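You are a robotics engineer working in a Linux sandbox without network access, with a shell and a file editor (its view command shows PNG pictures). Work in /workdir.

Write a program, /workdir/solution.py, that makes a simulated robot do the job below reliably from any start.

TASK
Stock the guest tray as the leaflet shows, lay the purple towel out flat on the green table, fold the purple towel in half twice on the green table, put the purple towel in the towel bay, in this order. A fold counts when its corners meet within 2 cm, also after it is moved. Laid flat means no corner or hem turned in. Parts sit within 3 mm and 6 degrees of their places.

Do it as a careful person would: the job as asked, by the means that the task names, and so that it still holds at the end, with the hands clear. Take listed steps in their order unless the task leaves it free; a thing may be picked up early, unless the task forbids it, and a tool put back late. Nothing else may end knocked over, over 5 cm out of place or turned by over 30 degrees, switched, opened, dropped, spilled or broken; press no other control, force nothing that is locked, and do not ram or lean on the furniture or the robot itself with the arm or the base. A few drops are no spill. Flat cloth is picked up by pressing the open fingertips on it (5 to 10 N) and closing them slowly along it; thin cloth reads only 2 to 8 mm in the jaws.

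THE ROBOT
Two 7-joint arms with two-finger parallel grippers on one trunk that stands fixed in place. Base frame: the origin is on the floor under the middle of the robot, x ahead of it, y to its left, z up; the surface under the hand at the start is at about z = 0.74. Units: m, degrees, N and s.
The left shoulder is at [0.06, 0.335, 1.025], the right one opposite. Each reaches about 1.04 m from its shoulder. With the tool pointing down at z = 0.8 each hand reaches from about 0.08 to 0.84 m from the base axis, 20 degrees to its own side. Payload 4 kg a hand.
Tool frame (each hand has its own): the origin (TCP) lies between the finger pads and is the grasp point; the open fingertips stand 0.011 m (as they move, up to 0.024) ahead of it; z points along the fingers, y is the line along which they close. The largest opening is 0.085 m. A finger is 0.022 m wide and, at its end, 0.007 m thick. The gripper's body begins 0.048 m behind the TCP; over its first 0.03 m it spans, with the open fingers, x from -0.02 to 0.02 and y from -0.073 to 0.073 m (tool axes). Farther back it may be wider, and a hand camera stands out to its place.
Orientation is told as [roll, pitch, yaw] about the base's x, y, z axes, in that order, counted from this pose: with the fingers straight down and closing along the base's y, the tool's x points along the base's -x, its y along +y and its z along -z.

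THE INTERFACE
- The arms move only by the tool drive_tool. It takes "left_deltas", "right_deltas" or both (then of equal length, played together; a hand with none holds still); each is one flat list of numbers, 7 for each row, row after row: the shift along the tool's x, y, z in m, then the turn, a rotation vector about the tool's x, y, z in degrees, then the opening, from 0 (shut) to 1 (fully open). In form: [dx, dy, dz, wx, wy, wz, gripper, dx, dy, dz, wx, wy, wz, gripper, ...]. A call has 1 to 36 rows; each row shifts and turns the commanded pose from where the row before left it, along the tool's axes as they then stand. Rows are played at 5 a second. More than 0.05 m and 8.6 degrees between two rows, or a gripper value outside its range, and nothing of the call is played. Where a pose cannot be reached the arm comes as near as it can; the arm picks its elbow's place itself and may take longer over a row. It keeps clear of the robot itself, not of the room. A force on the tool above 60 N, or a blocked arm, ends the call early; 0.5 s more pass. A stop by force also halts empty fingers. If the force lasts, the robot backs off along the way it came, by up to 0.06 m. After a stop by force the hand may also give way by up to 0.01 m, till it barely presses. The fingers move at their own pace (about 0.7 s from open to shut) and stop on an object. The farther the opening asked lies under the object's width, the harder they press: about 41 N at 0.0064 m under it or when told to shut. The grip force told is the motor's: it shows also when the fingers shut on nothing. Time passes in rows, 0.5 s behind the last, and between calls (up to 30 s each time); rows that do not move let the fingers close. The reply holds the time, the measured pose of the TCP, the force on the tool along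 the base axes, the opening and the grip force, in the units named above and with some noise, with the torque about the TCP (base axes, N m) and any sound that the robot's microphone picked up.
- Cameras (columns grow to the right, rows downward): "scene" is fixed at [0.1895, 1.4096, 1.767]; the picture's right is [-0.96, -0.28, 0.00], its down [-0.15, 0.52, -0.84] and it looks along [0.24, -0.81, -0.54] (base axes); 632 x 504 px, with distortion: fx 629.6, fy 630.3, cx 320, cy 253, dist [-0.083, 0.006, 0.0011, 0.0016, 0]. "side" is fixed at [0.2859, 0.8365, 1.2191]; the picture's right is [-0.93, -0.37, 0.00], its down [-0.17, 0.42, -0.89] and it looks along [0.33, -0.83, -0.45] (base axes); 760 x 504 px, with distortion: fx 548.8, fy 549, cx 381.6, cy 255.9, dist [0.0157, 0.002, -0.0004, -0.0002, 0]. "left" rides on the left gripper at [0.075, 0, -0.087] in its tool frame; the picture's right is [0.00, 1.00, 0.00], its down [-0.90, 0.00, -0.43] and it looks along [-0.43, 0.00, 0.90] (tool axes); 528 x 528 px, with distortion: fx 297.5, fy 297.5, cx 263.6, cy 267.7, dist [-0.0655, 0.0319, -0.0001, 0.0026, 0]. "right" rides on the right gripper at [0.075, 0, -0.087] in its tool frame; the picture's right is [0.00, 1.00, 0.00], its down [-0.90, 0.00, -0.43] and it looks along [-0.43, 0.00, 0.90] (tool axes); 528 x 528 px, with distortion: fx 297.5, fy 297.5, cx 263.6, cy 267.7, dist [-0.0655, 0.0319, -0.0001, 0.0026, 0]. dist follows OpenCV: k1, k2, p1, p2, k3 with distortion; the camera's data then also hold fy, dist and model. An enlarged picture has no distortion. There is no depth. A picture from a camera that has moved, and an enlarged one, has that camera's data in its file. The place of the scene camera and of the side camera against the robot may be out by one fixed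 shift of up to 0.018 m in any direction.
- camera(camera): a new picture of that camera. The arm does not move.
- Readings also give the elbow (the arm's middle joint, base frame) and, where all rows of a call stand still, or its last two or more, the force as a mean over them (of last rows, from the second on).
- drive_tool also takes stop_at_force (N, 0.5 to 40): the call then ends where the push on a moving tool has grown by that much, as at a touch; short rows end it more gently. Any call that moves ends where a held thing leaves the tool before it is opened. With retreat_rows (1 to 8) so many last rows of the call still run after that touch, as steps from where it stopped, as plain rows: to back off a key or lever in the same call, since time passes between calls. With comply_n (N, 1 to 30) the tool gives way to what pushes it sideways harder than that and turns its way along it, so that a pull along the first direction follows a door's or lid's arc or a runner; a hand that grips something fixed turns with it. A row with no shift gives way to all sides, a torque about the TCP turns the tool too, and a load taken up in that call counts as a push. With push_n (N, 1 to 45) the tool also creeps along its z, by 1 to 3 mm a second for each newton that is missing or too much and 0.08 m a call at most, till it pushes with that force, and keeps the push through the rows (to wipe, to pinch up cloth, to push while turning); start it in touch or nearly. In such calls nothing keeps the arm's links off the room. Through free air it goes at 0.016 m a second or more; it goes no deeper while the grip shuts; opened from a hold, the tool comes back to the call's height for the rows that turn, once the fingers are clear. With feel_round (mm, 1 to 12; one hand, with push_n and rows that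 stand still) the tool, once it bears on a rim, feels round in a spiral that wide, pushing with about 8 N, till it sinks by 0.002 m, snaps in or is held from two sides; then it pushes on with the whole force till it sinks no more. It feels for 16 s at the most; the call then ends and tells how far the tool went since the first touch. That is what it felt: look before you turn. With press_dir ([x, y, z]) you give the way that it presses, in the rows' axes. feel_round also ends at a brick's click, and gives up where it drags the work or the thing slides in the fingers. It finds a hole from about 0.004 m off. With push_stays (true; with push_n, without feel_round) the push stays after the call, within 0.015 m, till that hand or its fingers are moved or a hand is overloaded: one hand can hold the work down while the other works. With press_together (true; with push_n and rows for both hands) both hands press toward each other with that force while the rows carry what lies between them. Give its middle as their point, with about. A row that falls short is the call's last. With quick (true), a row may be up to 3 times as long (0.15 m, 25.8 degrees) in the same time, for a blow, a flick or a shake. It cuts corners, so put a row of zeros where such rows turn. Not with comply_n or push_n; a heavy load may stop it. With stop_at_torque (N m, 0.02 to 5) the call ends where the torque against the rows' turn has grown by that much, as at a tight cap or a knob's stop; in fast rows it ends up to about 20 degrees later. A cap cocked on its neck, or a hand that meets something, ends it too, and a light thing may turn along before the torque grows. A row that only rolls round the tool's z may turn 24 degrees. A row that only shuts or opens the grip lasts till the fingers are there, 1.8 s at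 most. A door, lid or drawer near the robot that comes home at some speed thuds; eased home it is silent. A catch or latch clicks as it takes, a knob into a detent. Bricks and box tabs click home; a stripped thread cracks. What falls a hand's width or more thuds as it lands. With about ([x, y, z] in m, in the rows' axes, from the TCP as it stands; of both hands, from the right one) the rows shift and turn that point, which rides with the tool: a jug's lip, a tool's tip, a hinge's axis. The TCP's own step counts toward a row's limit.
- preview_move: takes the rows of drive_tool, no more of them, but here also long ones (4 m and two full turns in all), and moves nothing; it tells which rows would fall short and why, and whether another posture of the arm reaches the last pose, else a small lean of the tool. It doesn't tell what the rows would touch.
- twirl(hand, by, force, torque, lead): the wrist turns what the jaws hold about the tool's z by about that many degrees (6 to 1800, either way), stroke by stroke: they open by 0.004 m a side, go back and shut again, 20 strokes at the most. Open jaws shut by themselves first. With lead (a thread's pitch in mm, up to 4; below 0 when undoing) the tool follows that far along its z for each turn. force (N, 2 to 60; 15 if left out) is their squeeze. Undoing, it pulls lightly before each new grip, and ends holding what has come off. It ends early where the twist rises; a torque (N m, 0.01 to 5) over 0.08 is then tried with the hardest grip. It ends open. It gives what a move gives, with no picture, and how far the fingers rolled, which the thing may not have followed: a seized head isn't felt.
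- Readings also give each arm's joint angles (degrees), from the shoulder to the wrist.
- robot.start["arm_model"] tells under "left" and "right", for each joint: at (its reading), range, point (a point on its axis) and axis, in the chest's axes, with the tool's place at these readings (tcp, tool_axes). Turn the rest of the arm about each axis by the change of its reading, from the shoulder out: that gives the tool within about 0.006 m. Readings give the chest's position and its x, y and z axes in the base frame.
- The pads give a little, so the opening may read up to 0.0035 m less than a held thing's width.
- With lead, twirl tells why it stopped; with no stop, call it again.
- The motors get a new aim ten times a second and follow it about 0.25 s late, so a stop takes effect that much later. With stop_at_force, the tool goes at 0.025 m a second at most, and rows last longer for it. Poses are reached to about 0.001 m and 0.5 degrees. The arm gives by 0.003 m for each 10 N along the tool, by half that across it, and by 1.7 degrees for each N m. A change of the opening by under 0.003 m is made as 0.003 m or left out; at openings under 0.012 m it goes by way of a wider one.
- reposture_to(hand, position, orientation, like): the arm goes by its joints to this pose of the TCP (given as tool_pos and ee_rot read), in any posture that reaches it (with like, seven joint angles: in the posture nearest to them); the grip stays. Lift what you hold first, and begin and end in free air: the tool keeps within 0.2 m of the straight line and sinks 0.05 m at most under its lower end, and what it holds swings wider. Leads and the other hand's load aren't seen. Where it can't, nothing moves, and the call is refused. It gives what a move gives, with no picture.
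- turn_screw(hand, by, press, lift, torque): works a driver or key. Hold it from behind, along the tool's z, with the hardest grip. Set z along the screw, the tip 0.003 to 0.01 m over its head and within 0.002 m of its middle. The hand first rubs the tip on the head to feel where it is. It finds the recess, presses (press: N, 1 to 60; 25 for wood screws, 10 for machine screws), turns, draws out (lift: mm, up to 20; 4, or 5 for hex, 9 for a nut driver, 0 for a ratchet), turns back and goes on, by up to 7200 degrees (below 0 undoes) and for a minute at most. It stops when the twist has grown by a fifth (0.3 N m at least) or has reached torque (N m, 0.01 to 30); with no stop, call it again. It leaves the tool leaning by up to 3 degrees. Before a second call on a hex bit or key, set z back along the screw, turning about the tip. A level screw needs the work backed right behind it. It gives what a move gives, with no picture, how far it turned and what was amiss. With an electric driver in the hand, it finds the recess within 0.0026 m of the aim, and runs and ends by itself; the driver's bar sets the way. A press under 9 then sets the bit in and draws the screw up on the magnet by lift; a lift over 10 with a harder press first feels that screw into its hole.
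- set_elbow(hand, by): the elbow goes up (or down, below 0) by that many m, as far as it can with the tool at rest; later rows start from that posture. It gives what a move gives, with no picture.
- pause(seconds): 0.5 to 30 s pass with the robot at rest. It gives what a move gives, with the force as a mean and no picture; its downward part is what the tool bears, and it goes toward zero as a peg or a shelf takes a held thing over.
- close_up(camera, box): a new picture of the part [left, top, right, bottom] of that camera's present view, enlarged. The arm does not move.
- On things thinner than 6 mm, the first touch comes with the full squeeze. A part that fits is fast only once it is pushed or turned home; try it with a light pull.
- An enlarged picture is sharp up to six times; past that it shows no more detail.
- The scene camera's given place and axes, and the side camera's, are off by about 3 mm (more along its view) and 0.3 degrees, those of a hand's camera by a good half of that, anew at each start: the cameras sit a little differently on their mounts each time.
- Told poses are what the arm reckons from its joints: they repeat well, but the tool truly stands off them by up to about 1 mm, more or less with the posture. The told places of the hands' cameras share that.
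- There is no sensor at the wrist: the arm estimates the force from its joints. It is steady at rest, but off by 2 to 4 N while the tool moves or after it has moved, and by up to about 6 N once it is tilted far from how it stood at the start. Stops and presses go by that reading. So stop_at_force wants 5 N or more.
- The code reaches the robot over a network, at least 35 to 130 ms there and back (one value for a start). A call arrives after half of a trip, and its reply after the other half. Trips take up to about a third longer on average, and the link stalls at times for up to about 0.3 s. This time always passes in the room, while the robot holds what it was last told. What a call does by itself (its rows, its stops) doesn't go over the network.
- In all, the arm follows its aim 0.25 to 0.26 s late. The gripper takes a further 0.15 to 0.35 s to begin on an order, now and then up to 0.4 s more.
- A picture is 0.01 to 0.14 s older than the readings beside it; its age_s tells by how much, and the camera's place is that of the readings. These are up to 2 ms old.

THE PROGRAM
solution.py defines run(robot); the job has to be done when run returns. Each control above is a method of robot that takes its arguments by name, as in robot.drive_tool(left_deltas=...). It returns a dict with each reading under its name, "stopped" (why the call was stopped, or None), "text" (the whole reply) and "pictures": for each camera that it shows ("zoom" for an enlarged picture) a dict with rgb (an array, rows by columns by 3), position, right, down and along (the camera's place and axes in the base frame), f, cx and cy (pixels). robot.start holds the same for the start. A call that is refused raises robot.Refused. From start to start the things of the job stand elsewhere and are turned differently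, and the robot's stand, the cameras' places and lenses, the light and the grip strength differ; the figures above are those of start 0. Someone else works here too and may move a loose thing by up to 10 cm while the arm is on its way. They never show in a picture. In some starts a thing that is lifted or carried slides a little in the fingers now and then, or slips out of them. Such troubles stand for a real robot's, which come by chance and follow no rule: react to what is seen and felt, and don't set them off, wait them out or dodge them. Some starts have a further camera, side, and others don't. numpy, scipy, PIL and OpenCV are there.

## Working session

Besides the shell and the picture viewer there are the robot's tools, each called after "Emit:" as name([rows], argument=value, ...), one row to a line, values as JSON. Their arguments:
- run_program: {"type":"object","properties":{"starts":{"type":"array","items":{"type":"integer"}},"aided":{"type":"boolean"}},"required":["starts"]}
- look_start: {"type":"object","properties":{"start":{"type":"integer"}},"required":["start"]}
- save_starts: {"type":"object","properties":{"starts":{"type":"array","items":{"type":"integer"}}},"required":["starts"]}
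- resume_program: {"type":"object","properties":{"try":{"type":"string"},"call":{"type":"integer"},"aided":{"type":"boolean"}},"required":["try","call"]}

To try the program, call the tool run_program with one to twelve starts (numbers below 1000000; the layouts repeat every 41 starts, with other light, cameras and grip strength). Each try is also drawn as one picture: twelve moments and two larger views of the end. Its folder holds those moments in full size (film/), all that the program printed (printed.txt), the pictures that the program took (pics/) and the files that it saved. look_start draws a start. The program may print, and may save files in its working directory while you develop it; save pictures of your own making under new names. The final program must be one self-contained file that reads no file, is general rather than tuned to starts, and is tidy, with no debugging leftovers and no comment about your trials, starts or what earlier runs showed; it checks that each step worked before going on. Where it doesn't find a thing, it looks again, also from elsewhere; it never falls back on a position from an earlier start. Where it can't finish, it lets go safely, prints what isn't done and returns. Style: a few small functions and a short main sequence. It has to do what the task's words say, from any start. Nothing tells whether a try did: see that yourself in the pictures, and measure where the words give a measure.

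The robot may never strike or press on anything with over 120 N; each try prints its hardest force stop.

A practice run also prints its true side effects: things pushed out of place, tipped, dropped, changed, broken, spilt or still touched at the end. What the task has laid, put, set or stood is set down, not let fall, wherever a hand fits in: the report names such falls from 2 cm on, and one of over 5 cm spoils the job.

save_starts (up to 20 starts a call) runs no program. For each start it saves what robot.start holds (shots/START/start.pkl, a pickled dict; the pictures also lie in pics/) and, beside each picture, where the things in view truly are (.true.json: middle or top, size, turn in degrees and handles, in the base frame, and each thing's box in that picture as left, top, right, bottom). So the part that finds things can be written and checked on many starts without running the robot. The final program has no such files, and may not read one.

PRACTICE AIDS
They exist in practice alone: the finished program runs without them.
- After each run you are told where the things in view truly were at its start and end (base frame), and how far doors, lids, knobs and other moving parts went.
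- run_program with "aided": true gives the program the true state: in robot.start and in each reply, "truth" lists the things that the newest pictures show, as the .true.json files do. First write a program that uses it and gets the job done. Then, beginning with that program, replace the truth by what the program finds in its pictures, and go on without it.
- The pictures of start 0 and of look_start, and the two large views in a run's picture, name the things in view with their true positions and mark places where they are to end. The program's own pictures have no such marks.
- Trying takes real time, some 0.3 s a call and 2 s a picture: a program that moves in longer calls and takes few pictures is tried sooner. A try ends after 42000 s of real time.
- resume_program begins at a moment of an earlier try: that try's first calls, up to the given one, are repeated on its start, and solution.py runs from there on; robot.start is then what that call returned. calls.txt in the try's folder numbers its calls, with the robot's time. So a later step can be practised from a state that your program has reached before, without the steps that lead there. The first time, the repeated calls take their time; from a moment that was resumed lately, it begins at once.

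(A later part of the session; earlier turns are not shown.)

```bash
cd /workdir; python3 dev/fl.py 037 | grep -v Trouble | cut -c1-200; awk '/seat toothbrush/{c++} c==1' runs/037_start30/log.txt | cut -c1-200 | head -64
```

```text
# 037_start26
 f1 w ['0.0056', '0.006'] B,C onward: pinch [-2,-2] turn [-2,-1] rel [-2,-1] | A-B0,D-C0 held [[-45,15],[-43,2]] end [[-1,14],[-3,2]]
 f2 w ['0.0076'] pinch AB [[-3,8,13],[-23,2,0]] held-C0 [[-1,-25,58],[-22,-85,25],[0,0,0],[-2,-1,18]] end-C0 [[2,4],[-4,3],[0,0],[1,0]]
  look AB CD AD BC AC BD [6, 1, 4, 5, 4, 6] z [14, 24, 3, 9]  stowed AB CD AD BC AC BD [9, 10, 4, 5, 14, 5] z [17, 27, 8, 12]
# 037_start27
 f1 w ['0.0044', '0.0044'] B,C onward: pinch [0,-1] turn [0,-1] rel [1,-1] | A-B0,D-C0 held [[-44,8],[-44,2]] end [[1,6],[-3,6]]
 f2 w ['0.0076'] pinch AB [[-10,3,7],[-26,1,-1]] held-C0 [[4,-28,61],[-22,-85,23],[-1,-1,0],[-2,2,17]] end-C0 [[5,11],[2,0],[-1,-1],[0,3]]
  look AB CD AD BC AC BD [11, 4, 9, 3, 13, 4] z [12, 24, 3, 8]  stowed AB CD AD BC AC BD [9, 13, 4, 5, 15, 8] z [16, 27, 8, 11]
  [79 150 430] stopped: stopped in row 12 (left hand): the held thing left the tool; the commanded pose is now the measured one []
  [275 494 1368] stopped: stopped in row 5 (right hand): the held thing left the tool; the commanded pose is now the measured one []
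# 037_start30

# 037_start34

# 037_start35

  [207 313 976] stopped: the right hand fell short ['left hand out of reach, approached as far as the arm can: row 7 (row 7: the arm would meet the other arm; short by 0.007 m and 1.0 degrees)']
  [208 313 978] stopped: the left hand fell short ['left hand out of reach, approached as far as the arm can: row 1 (row 1: the arm would meet the other arm; short by 0.026 m and 2.0 degrees)']
  [362 505 1606] stopped: the right hand fell short ['left hand out of reach, approached as far as the arm can: row 7 (row 7: the arm would meet the other arm; short by 0.01 m and 1.0 degrees)']
# 037_start36
 f1 w ['0.0063', '0.0056'] B,C onward: pinch [-1,0] turn [-1,0] rel [-1,1] | A-B0,D-C0 held [[-46,14],[-44,5]] end [[-5,9],[-5,4]]
 f2 w ['0.008'] pinch AB [[-6,6,7],[-28,2,0]] held-C0 [[0,-24,56],[-25,-89,22],[0,0,0],[-4,3,19]] end-C0 [[5,5],[1,0],[1,0],[0,4]]
  look AB CD AD BC AC BD [6, 4, 5, 0, 6, 4] z [13, 21, 3, 8]  stowed AB CD AD BC AC BD [8, 10, 10, 8, 12, 13] z [16, 24, 8, 12]
# 037_start39
 f1 w ['0.0056', '0.008'] B,C onward: pinch [-1,0] turn [-1,1] rel [-2,4] | A-B0,D-C0 held [[-44,14],[-42,7]] end [[6,11],[2,8]]
 f2 w ['0.0076'] pinch AB [[-9,20,28],[-30,6,0]] held-C0 [[-4,-6,61],[-18,-59,32],[0,1,0],[-1,9,17]] end-C0 [[-1,20],[-12,20],[1,0],[2,9]]
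  look AB CD AD BC AC BD [11, 9, 11, 24, 20, 18] z [10, 20, 3, 8]  stowed AB CD AD BC AC BD [9, 12, 1, 10, 11, 8] z [18, 25, 8, 12]
[89 170 470] seat toothbrush box 1.36 grip [  0.    5.9 148.5] yaw 90.0 tilt 165.0
[92 182 495] close toothbrush box [np.float64(0.92)] [413.2 -69.9 740.6] yaw 150.2 tilt 0.2
[92 182 495]   level 0.92 [413.2 -69.3 740. ] yaw 150.0 tilt 0.1 TRUE err [ 1.1 -1.2  0. ] yaw -30.0 tilt 0 z 0.82
[95 187 507] grip toothbrush box 0.024 0.0237 20.0 [-0.9  0.  -0.4] r[ 0.3  0.1 -0. ] [21.8, 21.4, -12.0, 116.1, -4.4, 29.7, -148.9]
[97 195 530] in hand toothbrush box 0.91 [-0.1  0.1  0. ] r[-0.   0.3 -0. ] | slid 0.9 [-0.3  0.1  1. ] r[-0.1  0.8  0. ]
[97 195 530]    exp TRUE err [ 0.4 -1.6 -0.2] yaw -55.0 tilt 0 z 0.863 fit [ 0.8 -1.3 -0.2] y slid [ 1.8 -0.7 -1.1] y
[97 195 530] tray 0.92 [ 641.5 -504.3  740.3] yaw -55.3 tilt 0.0 moved [-3, -8]
[99 196 535] in hand toothbrush box 0.89 [ 0.3 -0.   0. ] r[ 0.   0.1 -0. ] | slid 0.88 [0.2 0.1 0.7] r[-0.1  0.5  0. ]
[99 196 535]    exp TRUE err [ 0.4 -1.1  0.6] yaw -55.0 tilt 1 z 0.853 fit [ 0.3 -1.1  0.5] y slid [ 1.  -0.6 -0.1] y
[99 196 535] tray 0.91 [ 641.2 -504.   740.3] yaw -55.3 tilt 0.0 moved [-4, 3]
[100 197 538]    step [ 0.2 -0.8 -0.6] r[ 0.4  0.  -0.1]
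[101 198 540]    step [-0.7 -0.5  0.7] r[-0.1 -0.2  0. ]
[102 200 547] lowered toothbrush box 21.1 [ -5.1   1.  -20.4] r[-0.3  0.3  0.1] [-1.4, -0.4, 0.1] [-13.6, 54.7, 0.2, 45.1, -12.3, 70.7, -128.5]
[104 201 552] in hand toothbrush box 0.89 [-0.1  0.1  0. ] r[-0.1  0.2  0. ] | slid 0.9 [-0.5  0.2  0.7] r[-0.1  0.3  0. ]
[104 201 552]    exp TRUE err [-0.  -1.6  0.6] yaw -55.0 tilt 0 z 0.853 fit [ 0.3 -1.4  0.6] y slid [ 0.9 -1.   0.1] y
[104 201 552] tray 0.92 [ 641.  -504.4  740.5] yaw -55.3 tilt 0.0 moved [-2, -5]
[105 202 555]    step [-0.3  0.4 -0.2] r[-0.2 -0.  -0. ]
[106 203 557]    step [-1.6 -0.2  0.5] r[ 0.1 -0.5 -0.1]
[107 205 563] lowered toothbrush box 21.0 [ -4.7   0.1 -20.4] r[ 0.1  0.5 -0. ] [-1.6, 1.1, -1.1] [-13.4, 54.2, 0.6, 46.1, -12.3, 69.8, -128.4]
[109 206 568] in hand toothbrush box 0.9 [ 0.3  0.3 -0. ] r[-0.1  0.2  0. ] | slid 0.9 [0.3 0.4 0.5] r[-0.1  0.5  0. ]
[109 206 568]    exp TRUE err [ 0.8 -0.8 -0.4] yaw -55.0 tilt 1 z 0.854 fit [ 0.6 -0.6 -0.4] y slid [ 1.1 -0.3 -0.9] y
[109 206 568] tray 0.92 [ 641.3 -504.1  740.5] yaw -55.3 tilt 0.0 moved [1, 1]
[110 207 570]    step [-0.   0.1 -0.3] r[-0.2 -0.  -0. ]
[111 208 572]    step [ 0.1 -0.1  0.1] r[-0.1 -0.  -0. ]
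[112 210 579] lowered toothbrush box 20.3 [ -5.    1.4 -19.6] r[0.  0.2 0.3] [-1.9, 0.4, -1.4] [-13.5, 53.8, 0.7, 47.4, -12.8, 68.8, -128.2]
[114 211 584] in hand toothbrush box 0.88 [-0.4 -0.3  0. ] r[ 0.1 -0.7 -0. ] | slid 0.88 [-1.1 -0.3  1.7] r[ 0.3 -0.1 -0. ]
[114 211 584]    exp TRUE err [ 0.4 -1.2  1.1] yaw -55.0 tilt 1 z 0.853 fit [-0.1 -1.7  1.2] y slid [ 1.5 -0.4 -0.3] y
[114 211 584] tray 0.92 [ 641.  -504.   740.7] yaw -55.2 tilt 0.0 moved [-5, 0]
[115 212 587]    step [-0.4  0.4 -0.5] r[-0.  -0.2 -0.1]
[116 213 589]    step [-1.5 -0.3  0.7] r[-0.  -0.3 -0.1]
[117 215 596] lowered toothbrush box 21.7 [ -4.2  -1.1 -21.3] r[0.3 0.5 0.3] [-1.5, 0.8, 0.6] [-12.8, 54.5, 1.4, 45.5, -12.4, 70.4, -129.0]
[119 216 601] in hand toothbrush box 0.89 [-1.7 -0.4  0.4] r[ 0.1  0.  -0. ] | slid 0.88 [-0.7 -0.4  0.6] r[ 0.1  0.6 -0.1]
[119 216 601]    exp TRUE err [ 0.  -1.8 -0.7] yaw -55.0 tilt 1 z 0.854 fit [ 1.6 -1.  -0.7] y slid [ 1.5 -1.1 -1.1] y
[119 216 601] tray 0.91 [ 641.5 -504.3  740.3] yaw -55.3 tilt 0.0 moved [2, -4]
[120 218 604]    step [-0.8 -0.2  0.1] r[ 0.1 -0.2 -0.2]
[121 218 606]    step [ 0.9 -0.1 -0.4] r[-0.2  0.3 -0.1]
[122 220 614] lowered toothbrush box 20.9 [ -5.3   0.8 -20.2] r[-0.2  0.3 -0.1] [-1.8, -0.2, 0.9] [-13.1, 54.8, 1.3, 44.9, -12.8, 71.0, -128.3]
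[124 222 619] in hand toothbrush box 0.87 [ 0.4  0.4 -0.1] r[-0.1  0.1  0. ] | slid 0.88 [0.4 0.4 0.5] r[-0.1  0.4  0. ]
[124 222 619]    exp TRUE err [ 1.5  0.1 -0.2] yaw -55.0 tilt 0 z 0.854 fit [ 1.1  0.1 -0.2] y slid [ 1.5  0.4 -0.7] y
[124 222 619] tray 0.91 [ 641.1 -504.1  740.6] yaw -55.3 tilt 0.0 moved [-5, 1]
[125 223 622]    step [ 0.2 -0.2 -0.3] r[ 0.1 -0.1  0.3]
[126 223 624]    step [-0.1  0.7 -0.1] r[ 0.  -0.1 -0.1]
[127 225 630] lowered toothbrush box 21.1 [ -6.4  -1.5 -20.2] r[ 0.2 -0.3 -0.1] [-1.3, 1.3, 0.2] [-13.3, 54.2, 1.3, 46.2, -13.1, 69.6, -127.7]
[129 226 635] in hand toothbrush box 0.88 [ 0.2 -0.1 -0.2] r[-0.   0.1 -0. ] | slid 0.89 [ 1.7 -0.1  0.4] r[ 0.   1.2 -0. ]
[129 226 635]    exp TRUE err [ 1.1 -0.3  0.7] yaw -55.0 tilt 1 z 0.853 fit [ 1.  -0.5  0.8] y slid [ 1.3 -0.3 -0.1] y
[129 226 635] tray 0.91 [ 641.1 -503.8  740.7] yaw -55.3 tilt 0.0 moved [-2, 1]
[130 228 638]    step [ 0.  -1.1  1. ] r[ 0.5 -0.   0.1]
[131 228 641]    step [-0.3  1.  -0.5] r[-0.3 -0.  -0.1]
[132 230 648] lowered toothbrush box 21.1 [ -5.4   0.5 -20.4] r[-0.3 -0.  -0.1] [-2.7, 0.1, -0.4] [-13.3, 54.5, 1.5, 45.6, -13.5, 70.5, -127.8]
[134 232 654] in hand toothbrush box 0.87 [-0.2 -0.1  0. ] r[ 0.   0.1 -0. ] | slid 0.88 [ 1.6 -0.1  0.4] r[ 0.   1.3 -0. ]
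[134 232 654]    exp TRUE err [ 1.3  0.1 -0. ] yaw -56.0 tilt 0 z 0.854 fit [ 1.6  0.2 -0. ] y slid [ 1.7  0.2 -0.9] y
[134 232 654] tray 0.91 [ 641.  -504.1  740.5] yaw -55.3 tilt 0.0 moved [-3, -5]
[135 233 657]    step [-0.9 -0.1  0.6] r[-0.1 -0.2 -0.1]
[136 234 660]    step [-0.2 -1.4 -0.2] r[ 0.3 -0.  -0.2]
[137 235 668] lowered toothbrush box 20.9 [ -4.5   1.8 -20.4] r[-0.4  0.3  0. ] [-2.0, -1.7, 0.6] [-13.0, 54.5, 1.7, 45.6, -13.6, 70.7, -127.9]
[139 237 673] in hand toothbrush box 0.87 [ 0.3  0.1 -0.1] r[ 0. -0.  0.] | slid 0.89 [2.4 0.1 0.5] r[-0.   1.4 -0. ]
[139 237 673]    exp TRUE err [1.5 0.1 0.4] yaw -55.0 tilt 0 z 0.854 fit [1.2 0.  0.4] yaw  slid [ 1.2  0.  -0.7] y
[139 237 673] tray 0.91 [ 640.9 -504.1  740.4] yaw -55.3 tilt 0.0 moved [-4, -2]
[140 238 677]    step [-0.7 -0.   1. ] r[ 0.  -0.3  0.5]
[141 238 679]    step [ 0.1  0.3 -0.5] r[-0.3  0.2  0. ]
[142 240 686] lowered toothbrush box 20.8 [ -5.3  -1.2 -20.1] r[ 0.3 -0.1 -0.2] [-1.3, 1.5, 0.6] [-13.0, 53.8, 2.0, 47.2, -13.6, 69.2, -127.5]
[144 242 692] in hand toothbrush box 0.87 [ 0.4 -0.  -0.2] r[-0.   0.1 -0. ] | slid 0.9 [ 2.2 -0.1  0.5] r[-0.   1.3  0. ]
[144 242 692]    exp TRUE err [1.4 0.1 0. ] yaw -56.0 tilt 1 z 0.853 fit [ 1.1 -0.1  0.1] y slid [ 1.4 -0.  -1. ] y
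[144 242 692] tray 0.92 [ 641.2 -504.1  740.3] yaw -55.3 tilt 0.0 moved [2, -1]
```

```bash
cd /workdir && ls && wc -l src/*.py && cat src/g_parts.py
```

```text
build.sh
dev
pics
runs
shots
solution.py
src
src_034
src_035
src_036
start0
view
  108 src/a_geometry.py
  158 src/b_motion.py
  106 src/c_shapes.py
  303 src/d_vision.py
  197 src/e_scene.py
  221 src/f_planning.py
  289 src/g_parts.py
  385 src/h_towel.py
   61 src/y_dev.py
    1 src/y_var.py
   65 src/z_main.py
 1894 total

# ---------------------------------------------------------------- stocking the tray

NUDGES = np.array([(0, 0, 0), (0, 0, 0), (1, 0, 0), (0, 1, 0), (-1, 0, 0), (0, -1, 0), (1, -1, 0), (-1, 1, 0), (1, 1, 0), (-1, -1, 0)]) * 0.0007


def tidied(part, frame):
    """A fitted pose made exact where the part plainly stands level. A round part keeps its spin, or is given one."""
    rotation = frame[:3, :3]
    if not part.shape.symmetry and lies(frame):
        rotation = turn(Z, heading(rotation[:, 2])) @ turn(Y, tilt_of(frame))
    elif not part.shape.symmetry:
        rotation = turn(swing(part.frame[:3, 2], rotation[:, 2])) @ part.frame[:3, :3]
    if tilt_of(frame) < 3:
        rotation = turn(swing(rotation[:, 2], Z)) @ rotation
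    return pose(place(frame, part.shape.middle), rotation) @ pose(-part.shape.middle)


def either_way_up(scene, part, view):
    """The fit of the part near where it was, end for end if that matches better."""
    shape, fits = part.shape.bare(), []
    ends = (0,) if part.shape in (BOX, SOAP) else (0, 180)
    for guess, end in zip(rocked(shape, part.frame, np.outer(ends, part.frame[:3, 1])), ends):
        score, frame = match(shape, [guess], [view], 0.012, LOOSE, scene.others(part))
        fits.append((score + 0.06 * outline(shape, frame, view)[2].any() - 0.03 * bool(end), score, frame))
    note('close', part.name, [round(f[1], 2) for f in fits], show(max(fits, key=by_score)[2]))  #dev
    return max(fits, key=by_score)[1:]


def close_look(scene, hand, part, tool, opening):
    """Hover at a pose and fit the part from there. One that rests on the table or board is fitted as just that."""
    park(scene, hand.other)
    travel(scene, hand, tool, min(opening, JAWS)).arrive()
    view, shape = scene.look(hand), part.shape.bare()
    score, frame = either_way_up(scene, part, view)
    middle = place(frame, shape.middle)
    floor = TABLE + (BOARD.size[2] if scene.board.covers(middle) else 0)
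    rolls = (0, 90) if shape.symmetry and lies(frame) else (0,)
    levels = [resting(shape, levelled(frame[:3, :3] @ turn(Z, roll)), middle, floor) for roll in rolls]
    level_score, level = match(shape, levels, [view], 0.008, (5, 5, 0.1, 0.1, 0.1, 10))
    note('  level', round(level_score, 2), show(level), truly(scene, part, level))  #dev
    if level_score > score - 0.06:
        score, frame = level_score, level
    keep(view, part.name + '_close', [(part.shape, frame)])  #dev
    part.lost = score < (SURE if shape.label else 0.5)
    if part.lost:
        raise Trouble(f'the {part.name} is no longer where it was')
    part.frame = tidied(part, frame)
    return view


def find_label(scene, hand, part):
    """Look at a standing bottle from one side after another; tells whether its label has been seen."""
    for _ in range(4):
        planner = Planner(scene, part)
        tools = [part.frame @ grip for grip, width in grips(part, 0)
                 if np.isfinite(planner.cost(hand, part.frame @ grip, width, PICK_ROOM))]
        if not tools:
            break
        tool = min(tools, key=lambda tool: abs(angle_between(tool[:3, 0], -part.frame[:3, 1]) - 35))
        view = close_look(scene, hand, part, backed(tool), part.shape.size[0] + PICK_ROOM)
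        if tilt_of(part.frame) > 1:
            break
        part.frame = by_label(part.shape, part.frame, view)
        note('label', show(part.frame), truly(scene, part, part.frame))  #dev
        if angle_between(flat(view.position - part.middle), -part.frame[:3, 1]) < 80:
            return True
    return False


def squeeze(hand, part, width):
    """Close on a part no harder than it takes: a toothbrush box would be crushed by jaws that shut."""
    hand.grip(width - (0.0045 if part.shape is BOX else 0.0028))
    if hand.reading('grip_force') < 9:
        hand.grip(hand.opening - 0.0032)
    if abs(hand.reading('width') - width) > 0.004 or not hand.holds():
        raise Trouble(f'the fingers missed the {part.name}')


def pick(scene, part, plan, replan):
    """Hover over the part, look again, take hold of it and queue the lift."""
    hand = plan.hand
    for _ in range(3):
        hover = backed(part.frame @ plan.grip)
        expected = part.frame
        close_look(scene, hand, part, hover, plan.width + PICK_ROOM)
        if angle_between(expected[:3, 2], part.frame[:3, 2]) > 45:
            raise Trouble(f'the {part.name} lies the other way round')
        if np.isinf(Planner(scene, part).cost(hand, part.frame @ plan.grip, plan.width, PICK_ROOM)):
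            plan = replan()
        if plan is None or plan.hand is not hand:
            raise Trouble(f'the {part.name} lies otherwise than it seemed')
        error = inverse(hover) @ backed(part.frame @ plan.grip)
        if np.linalg.norm(error[:3, 3]) < 0.03 and np.linalg.norm(rotvec(error[:3, :3])) < 25:
            break
    grasp = part.frame @ plan.grip
    hand.go(backed(grasp, BACK_OFF - 0.015), min(plan.width + PICK_ROOM, JAWS), 0.015).play()
    if hand.go(grasp, stride=0.005).play(stop_at_force=10):
        raise Trouble(f'the fingers met something over the {part.name}')
    squeeze(hand.go(grasp), part, plan.width)
    note('grip', part.name, plan.width, hand.reading('width'), hand.reading('grip_force'), rel(hand.measured(), grasp, grasp[:3, :3]), hand.reading('joint angles'))  #dev
    error = inverse(hand.aim) @ grasp  # the jaws make up for the rest of the arm's error
    hand.load, hand.held = part, pose(error[:3, 3] * (1, 0, 1), turn(Y, rotvec(error[:3, :3])[1])) @ inverse(plan.grip)
    part.seated = False
    DEV['fresh'] = True  #dev
    hand.shift(0.024 * (part.frame[:3, 2] if tilt_of(part.frame) < 20 else Z), stride=0.012)
    return plan


def look_in_hand(hand, view):
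    """Find how the held part sits in the jaws: at the height where it was, unless it has clearly slid."""
    tool, shape = hand.aim, hand.load.shape.bare()
    axes, expected = tool[:3, :3], tool @ hand.held
    score, frame = match(shape, [expected], [view], 0.002, (2, 0.6, 0.05, 0.4, 0.4, 0.3), axes=axes)
    slid = [moved(tool @ pose(rotation=turn(Y, angle)) @ hand.held, -Z * drop)
            for angle in range(-15, 16, 3) for drop in np.arange(0, 0.013, 0.002)]
    slid_score, slid_frame = match(shape, slid, [view], 0.003, (2, 0.6, 2, 0.5, 3, 0.5), axes=axes)
    note('in hand', hand.load.name, round(score, 2), rel(frame, expected, axes), '| slid', round(slid_score, 2), rel(slid_frame, expected, axes))  #dev
    note('   exp', truly(None, hand.load, expected), 'fit', truly(None, hand.load, frame)[9:27], 'slid', truly(None, hand.load, slid_frame)[9:27])  #dev
    if slid_score > score + 0.08 + 0.008 * angle_between(slid_frame[:3, 2], frame[:3, 2]):
        note('SLID')  #dev
        score, frame = slid_score, slid_frame
    if score > 0.35:
        hand.held = inverse(tool) @ frame
    hand.load.frame = tool @ hand.held


def lower(hand, goal, force=7):
    """Go down until the held part bears on something; tells how far above the goal it ended."""
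    hand.go(moved(goal, -0.008 * Z), stride=0.002).play(stop_at_force=force)
    return hand.aim[2, 3] - goal[2, 3]


def release(hand):
    """Open the jaws a little and queue the way back."""
    hand.load.frame = hand.aim @ hand.held
    hand.load = None
    hand.grip(hand.reading('width') + PUT_ROOM)
    hand.go(backed(hand.aim), stride=0.022)


def set_down(scene, hand, goal):
    """Carry the held part to a pose on the table and leave it there."""
    part = hand.load
    travel(scene, hand, moved(goal @ inverse(hand.held), 0.022 * Z)).arrive()
    view = scene.look(hand)
    keep(view, part.name + '_relay', [(part.shape, hand.aim @ hand.held)])  #dev
    look_in_hand(hand, view)
    tool = goal @ inverse(hand.held)
    hand.go(moved(tool, 0.008 * Z), stride=0.007).play()
    above = lower(hand, tool)
    note('set down', round(above * 1000, 1), hand.reading('force'))  #dev
    if above > 0.01:
        raise Trouble(f'something is in the way of the {part.name}')
    release(hand)
    part.frame = goal


def put_aside(scene, hand):
    """Set the held part down on a free spot of the table, upright if the grip allows it."""
    part, grip = hand.load, inverse(hand.held)
    planner = Planner(scene, part)
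    for tip, spot in itertools.product([np.eye(3), levelled((hand.aim @ hand.held)[:3, :3])], relay_spots(scene, part)):
        goals = [resting(part.shape, turn(Z, yaw) @ tip, spot, TABLE) for yaw in range(0, 360, 15)]
        costs = [planner.cost(hand, goal @ grip, hand.reading('width'), PUT_ROOM) + abs(hand.unwound(goal @ grip) - hand.yaw) / 400
                 for goal in goals]
        if np.isfinite(min(costs)):
            return set_down(scene, hand.shift(0.025 * Z, stride=0.012), goals[np.argmin(costs)])


def sight_tray(scene, view, spot, enough=0.7):
    """Fit the tray anew, so that a spot on its top (mm) is just where this view shows it."""
    rest = view.without(part for part in scene.parts if part.seated or part is scene.arms.right.load)
    score, frame = match(TRAY, [scene.tray.frame], [rest], 0.01, (5, 5, 0.5, 0.1, 0.1, 2))
    note('tray', round(score, 2), show(frame), 'moved', mm(10 * (frame - scene.tray.frame)[:2, 3]))  #dev
    if score < enough:
        raise Trouble('the tray is no longer where it was')
    spot = np.array([*spot, TRAY_TOP]) / 1000
    seen = view.on_level(view.project(place(frame, spot)), TABLE + spot[2])
    scene.tray.frame = pose(seen, turn(Z, heading(frame[:3, 0]))) @ pose(-spot)


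def sight_seat(scene, hand):
    """Fit the held part and the tray in one picture, so that they share the camera's errors."""
    view = scene.look(hand)
    look_in_hand(hand, view)
    keep(view, hand.load.name + '_seat', [(hand.load.shape, hand.load.frame), (TRAY, scene.tray.frame)])  #dev
    sight_tray(scene, view, hand.load.seat[:2])


def seat(scene, hand, spin):
    """Lower the held part into its seat in small steps; where it catches on the rim, look and try again."""
    part = hand.load

    def over(height, nudge=(0, 0, 0)):
        foot = moved(scene.seat(part) @ spin, Z * (part.depth + height) + flat(hand.aim[:3, :3] @ nudge))
        return foot @ inverse(hand.held)

    planned = over(-part.depth)
    travel(scene, hand, over(0.018)).arrive()
    sight_seat(scene, hand)
    for nudge in NUDGES:
        home = over(-part.depth)
        if angle_between(home[:3, 2], planned[:3, 2]) > 4 and np.isinf(Planner(scene, part).cost(hand, home, hand.reading('width'), PUT_ROOM)):
            raise Trouble(f'the {part.name} has turned in the fingers')
        hand.go(over(0.008), stride=0.006).play()
        sight_seat(scene, hand)
        for height in (0.005, 0.003):
            hand.go(over(height, nudge)).play()
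            note('   step', rel(hand.aim @ hand.held, over(height, nudge) @ hand.held, hand.aim[:3, :3]))  #dev
        if fault(part): lower(hand.go(over(0.0015, np.array([0.003, 0, 0]) * DEV['rng'].choice((1, -1)))), over(-part.depth), 9); return release(hand)  #dev
        home = over(-part.depth, nudge)
        above = lower(hand.go(over(0.0015, nudge)), home)
        note('lowered', part.name, round(above * 1000, 1), rel(hand.aim @ hand.held, home @ hand.held, hand.aim[:3, :3]), hand.reading('force'), hand.reading('joint angles'))  #dev
        if 0.0015 < above < 0.7 * part.depth:
            above = lower(hand, home, 11)
            note('  again', round(above * 1000, 1))  #dev
        if above < 0.45 * part.depth:
            return release(hand)
        if above > 0.7 * part.depth:
            hand.held = inverse(hand.aim) @ moved(hand.aim @ hand.held, Z * (part.depth - above))
        hand.shift(Z * max(0.004, part.depth - above), stride=0.004)
    raise Trouble(f'the {part.name} would not go into its seat')


def check_seated(scene, hand, part):
    """Look from two places whether the part is in its seat, and not perched on the rim or cocked."""
    views, sideways = [scene.look(hand)], hand.aim[:3, 1]
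    toward_shoulder = np.sign(sideways @ (hand.shoulder - hand.aim[:3, 3]))
    travel(scene, hand, within_reach(hand, moved(hand.aim, 0.07 * toward_shoulder * sideways + 0.04 * Z))).play()
    views.append(scene.look(hand))
    home = pose(scene.seat(part)[:3, 3], levelled(part.frame[:3, :3]))
    deep = part.depth > 0.01
    shape, cocked = part.shape.bare(above=part.depth * deep), 1 if deep else 4
    score, frame = match(shape, [home], views, 0.003, (2, 2, 0.5, 0.5, 0.5, 3))
    perched = [moved(home, Z * part.depth * share) for share in ((0, 1) if deep else (0, 0.5, 1))]
    rival = match(shape, perched, views, 0.005, (3, 3, 2, cocked, cocked, 3))
    note('check seated/free', round(score, 2), round(rival[0], 2))  #dev
    if rival[0] > score + 0.06:
        score, frame = rival
    off = place(frame, shape.middle) - place(home, shape.middle)
    note('check', part.name, round(score, 2), mm(off * 10), round(tilt_of(frame), 1), truly(scene, part, frame))  #dev
    for k, view in enumerate(views): keep(view, part.name + '_check%d' % k, [(part.shape, home)])  #dev
    part.seated = score > LIKELY and tilt_of(frame) < 4.5 and np.linalg.norm(flat(off)) < 0.004 and off[2] < 0.4 * part.depth
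    part.frame = home if part.seated else frame
    if not part.seated:
        raise Trouble(f'the {part.name} does not sit in its place')


def relay(scene, part):
    """Stand a part where the right hand can take it on from, or else turn it so that it can be stood up."""
    def choose():
        planner = Planner(scene, part)
        return planner.to_relay() or (planner.to_turn_over() if tilt_of(part.frame) > 45 else None)

    plan = choose()
    if plan is None:
        raise Trouble(f'neither hand can get at the {part.name}')
    note('relay', part.name, plan.hand.name, round(plan.cost, 2), show(plan.goal), 'grip', show(plan.grip))  #dev
    plan = pick(scene, part, plan, choose)
    set_down(scene, plan.hand, plan.goal)


def seating_plan(scene, part):
    """How the right hand can take the part to its seat from where it stands, if it can."""
    part.frame = tidied(part, part.frame)
    if tilt_of(part.frame) > 1 or part.shape.label and not find_label(scene, scene.arms.right, part):
        return None
    return Planner(scene, part).to_seat(part.frame)


def stock(scene, part):
    """Bring one part to its seat: by way of a relay spot, unless the right hand can take it as it stands."""
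    left, right = scene.arms.hands
    scene.update(part, [scene.look(left)])
    for thing in (scene.tray, part):
        if thing.lost:
            raise Trouble(f'the {thing.name} is not to be seen')
    for _ in range(4):
        if plan := seating_plan(scene, part):
            break
        relay(scene, part)
    else:
        raise Trouble(f'the {part.name} could not be stood up')
    note('seat', part.name, round(plan.cost, 2), 'grip', show(plan.grip))  #dev
    plan = pick(scene, part, plan, lambda: Planner(scene, part).to_seat(part.frame))
    seat(scene, right, pose(rotation=scene.seat(part)[:3, :3].T @ plan.goal[:3, :3]))
    right.play()
    check_seated(scene, right, part)
```

```bash
cd /workdir && cat src/a_geometry.py src/b_motion.py
```

```text
"""Stock the guest tray, then flatten, fold and stow the towel.

The left hand fetches each part to a free spot of the table, and the right hand seats it in the
tray. Everything is located by fitting shape models to the pictures of the hand cameras.
Units are metres, degrees and newtons; poses are 4 x 4 matrices in the base frame.
"""
import copy
import itertools
from contextlib import suppress
from dataclasses import dataclass, replace
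from functools import cached_property, lru_cache
from operator import itemgetter

import cv2
import numpy as np
from scipy import ndimage
from scipy.spatial.transform import Rotation

X, Y, Z = np.eye(3)
TABLE = 0.74
JAWS = 0.085
DOWN = np.diag([-1.0, 1.0, -1.0])


class Trouble(Exception):
    """A step did not work out; the scene has to be looked at again."""


# ---------------------------------------------------------------- geometry

def unit(v):
    return v / np.maximum(np.linalg.norm(v, axis=-1, keepdims=True), 1e-12)


def flat(v):
    return np.asarray(v, float) * (1, 1, 0)


def distance(a, b):
    return float(np.linalg.norm(np.asarray(a) - b))


def heading(v):
    return np.degrees(np.arctan2(v[1], v[0]))


def nearest_turn(angle, to):
    """The same direction as this angle, within half a turn of another."""
    return to + (angle - to + 180) % 360 - 180


def angle_between(a, b):
    return np.degrees(np.arccos(np.clip(unit(a) @ unit(b), -1, 1)))


def turn(axis, degrees=1.0):
    return Rotation.from_rotvec(np.asarray(axis, float) * degrees, degrees=True).as_matrix()


def rotvec(rotation):
    return Rotation.from_matrix(rotation).as_rotvec(degrees=True)


def pose(position=(0, 0, 0), rotation=np.eye(3)):
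    result = np.eye(4)
    result[:3, :3], result[:3, 3] = rotation, position
    return result


def place(frame, points):
    return np.asarray(points) @ frame[:3, :3].T + frame[:3, 3]


def moved(frame, shift):
    return pose(shift) @ frame


def inverse(frame):
    return np.linalg.inv(frame)


def swing(start, end):
    """The shortest rotation, as a vector in degrees, that takes one direction to another."""
    return unit(np.cross(start, end)) * angle_between(start, end)


def tilt_of(frame):
    return angle_between(frame[:3, 2], Z)


def lies(frame):
    return abs(frame[2, 2]) < 0.5


def levelled(rotation):
    """The nearest rotation that has one of its axes upright."""
    axis = rotation[:, abs(rotation[2]).argmax()]
    return turn(swing(axis, Z * np.sign(axis[2]))) @ rotation


def tool_pose(position, yaw, lean=(0, 0, 0)):
    return pose(position, turn(lean) @ turn(Z, yaw) @ DOWN)


def yaw_and_lean(tool):
    lean = swing(-Z, tool[:3, 2])
    return heading(turn(lean).T @ tool[:3, :3] @ -X), lean


# ---------------------------------------------------------------- moving the arms

UPPER_ARM, FOREARM, WRIST_TO_TOOL = 0.421, 0.314, 0.3095


def tip_ahead(width):
    """How far the fingertips stand ahead of the tool point at this opening."""
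    return 0.024 - 0.013 * (width / JAWS) ** 2


class Hand:
    """One arm: the pose that it was last sent to, and the rows that wait to be played."""

    def __init__(self, arms, name, side):
        self.arms, self.name, self.side = arms, name, side
        self.shoulder = np.array([0.06, 0.335 * side, 1.025])
        self.opening = min(self.reading('width'), JAWS)
        self.load = self.held = None  # the part in the jaws, and its pose in the tool's frame
        self.resume()

    @property
    def other(self):
        return self.arms.hands[self.side > 0]

    def reading(self, what):
        return self.arms.latest[f'{self.name}_{what}']

    def measured(self):
        rotation = Rotation.from_euler('xyz', self.reading('ee_rot'), degrees=True).as_matrix()
        return pose(self.reading('tool_pos'), rotation @ DOWN)

    def holds(self):
        return self.reading('grip_force') > 5 and self.reading('width') > self.opening + 0.001

    def resume(self):
        """Carry on from where the arm really is."""
        self.rows, self.aim = [], self.measured()
        self.yaw = self.unwound(self.aim, self.reading('joint angles')[6])

    def wrist_and_elbow(self, tool):
        """Where they are from the shoulder at this pose, with the elbow up."""
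        arm = tool[:3, 3] - WRIST_TO_TOOL * tool[:3, 2] - self.shoulder
        along = min((arm @ arm + UPPER_ARM ** 2 - FOREARM ** 2) / (2 * np.linalg.norm(arm)), UPPER_ARM)
        return arm, unit(arm) * along + unit(Z - unit(arm) * unit(arm)[2]) * np.sqrt(UPPER_ARM ** 2 - along ** 2)

    def posture(self, tool):
        """Bearing, span, wrist bend, forearm roll and wrist winding at this pose, with the elbow up."""
        arm, elbow = self.wrist_and_elbow(tool)
        hinge = np.cross(tool[:3, 2], arm - elbow) @ tool[:3, :3]
        winding = nearest_turn(self.side * (90 - heading(hinge)), 15)
        roll = angle_between(tool[:3, :3] @ hinge, np.cross(arm, Z))
        return heading(arm), np.linalg.norm(arm), angle_between(arm - elbow, tool[:3, 2]), roll, winding

    def unwound(self, tool, winding=15):
        """The yaw of a pose, counted so that the wrist is wound about this much there."""
        bearing, *_, exact = self.posture(tool)
        return nearest_turn(yaw_and_lean(tool)[0], bearing + 180 - self.side * nearest_turn(exact, winding))

    def reaches(self, tool):
        _, span, bend, roll, winding = self.posture(tool)
        return 0.275 < span < 0.72 and 18 < bend < 110 and roll < 85 and -158 < winding < 178

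    def path(self, start, yaw, goal, stride, rows=1):
        """Evenly spaced poses from start (at this unwound yaw) to goal, and the yaw at the end."""
        end = self.unwound(goal)
        if abs(nearest_turn(end, yaw) - yaw) < 5:
            end = nearest_turn(end, yaw)
        lean, last_lean = yaw_and_lean(start)[1], yaw_and_lean(goal)[1]
        turning = np.hypot(end - yaw, distance(lean, last_lean)) * 1.06
        count = int(max(rows, np.ceil(distance(start[:3, 3], goal[:3, 3]) / stride), np.ceil(turning / 8)))
        return [tool_pose(start[:3, 3] + (goal[:3, 3] - start[:3, 3]) * t, yaw + (end - yaw) * t,
                          lean + (last_lean - lean) * t) for t in np.arange(1, count + 1) / count], end

    def step(self, goal, opening=None):
        """Queue one row."""
        change = inverse(self.aim) @ goal
        self.opening = self.opening if opening is None else float(np.clip(opening, 0, JAWS))
        self.rows.append([*change[:3, 3], *rotvec(change[:3, :3]), self.opening / JAWS])
        self.aim = goal

    def go(self, goal, opening=None, stride=0.045, rows=1):
        """Queue a straight move."""
        poses, self.yaw = self.path(self.aim, self.yaw, goal, stride, rows)
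        for each in poses:
            self.step(each, opening)
        return self

    def shift(self, by, opening=None, stride=0.045):
        return self.go(moved(self.aim, by), opening, stride)

    def grip(self, opening):
        self.step(self.aim, opening)
        self.play()

    def reposture(self, tool):
        """Go to a pose by the joints, ending with the elbow up."""
        bearing, _, bend, _, winding = self.posture(tool)
        angles = Rotation.from_matrix(tool[:3, :3] @ DOWN).as_euler('xyz', degrees=True)
        self.arms.call('reposture_to', hand=self.name, position=tool[:3, 3].tolist(), orientation=angles.tolist(),
                       like=[-float(bearing), 20, 0, 80, 0, float(bend), float(winding)])
        self.resume()

    def play(self, **options):
        return self.arms.play(**options)

    def arrive(self):
        """Run the queued rows, and raise the elbow again if it has sunk on the way."""
        self.play()
        sunk = self.shoulder[2] + self.wrist_and_elbow(self.aim)[1][2] - self.reading('elbow')[2]
        if sunk > 0.035:
            note('elbow', self.name, round(sunk, 3), self.reading('joint angles'))  #dev
            with suppress(Trouble):
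                self.arms.call('set_elbow', hand=self.name, by=float(sunk))
            self.resume()
            note('   ->', self.reading('joint angles'))  #dev


class Arms:
    """Plays the queued rows of both hands together and keeps the newest readings."""

    def __init__(self, robot):
        self.robot, self.latest = robot, robot.start
        self.left, self.right = self.hands = Hand(self, 'left', 1), Hand(self, 'right', -1)

    def call(self, control, **arguments):
        try:
            reply = getattr(self.robot, control)(**arguments)
        except self.robot.Refused as refusal:
            for hand in self.hands:
                hand.resume()
            raise Trouble(f'{control} was refused: {refusal}') from refusal
        self.latest = reply if 'left_tool_pos' in reply else self.latest
        return reply

    def play(self, **options):
        """Run the queued rows. With options the tool may feel its way; tells why it stopped."""
        inject(self, options)  #dev
        movers = [hand for hand in self.hands if hand.rows]
        stopped = None
        while not stopped and any(hand.rows for hand in movers):
            count = min(36, max(len(hand.rows) for hand in movers))
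            deltas = {}
            for hand in movers:
                rows = (hand.rows + [[0] * 6 + [hand.opening / JAWS]] * count)[:count]
                deltas[f'{hand.name}_deltas'] = [float(value) for row in rows for value in row]
                hand.rows = hand.rows[count:]
            stopped = self.call('drive_tool', **deltas, **options)['stopped']
        for hand in movers:
            error = inverse(hand.aim) @ hand.measured()
            if not options and (np.linalg.norm(error[:3, 3]) > 0.012 or np.linalg.norm(rotvec(error[:3, :3])) > 5):
                stopped = stopped or f'the {hand.name} hand fell short'
            hand.resume()
        if stopped and 'force on the tool changed' not in stopped and 'feel_round' not in options: note('stopped:', stopped, [l for l in self.latest['text'].split('\n') if 'reach' in l])  #dev
        if stopped and not options:
            raise Trouble(stopped)
        return stopped
```

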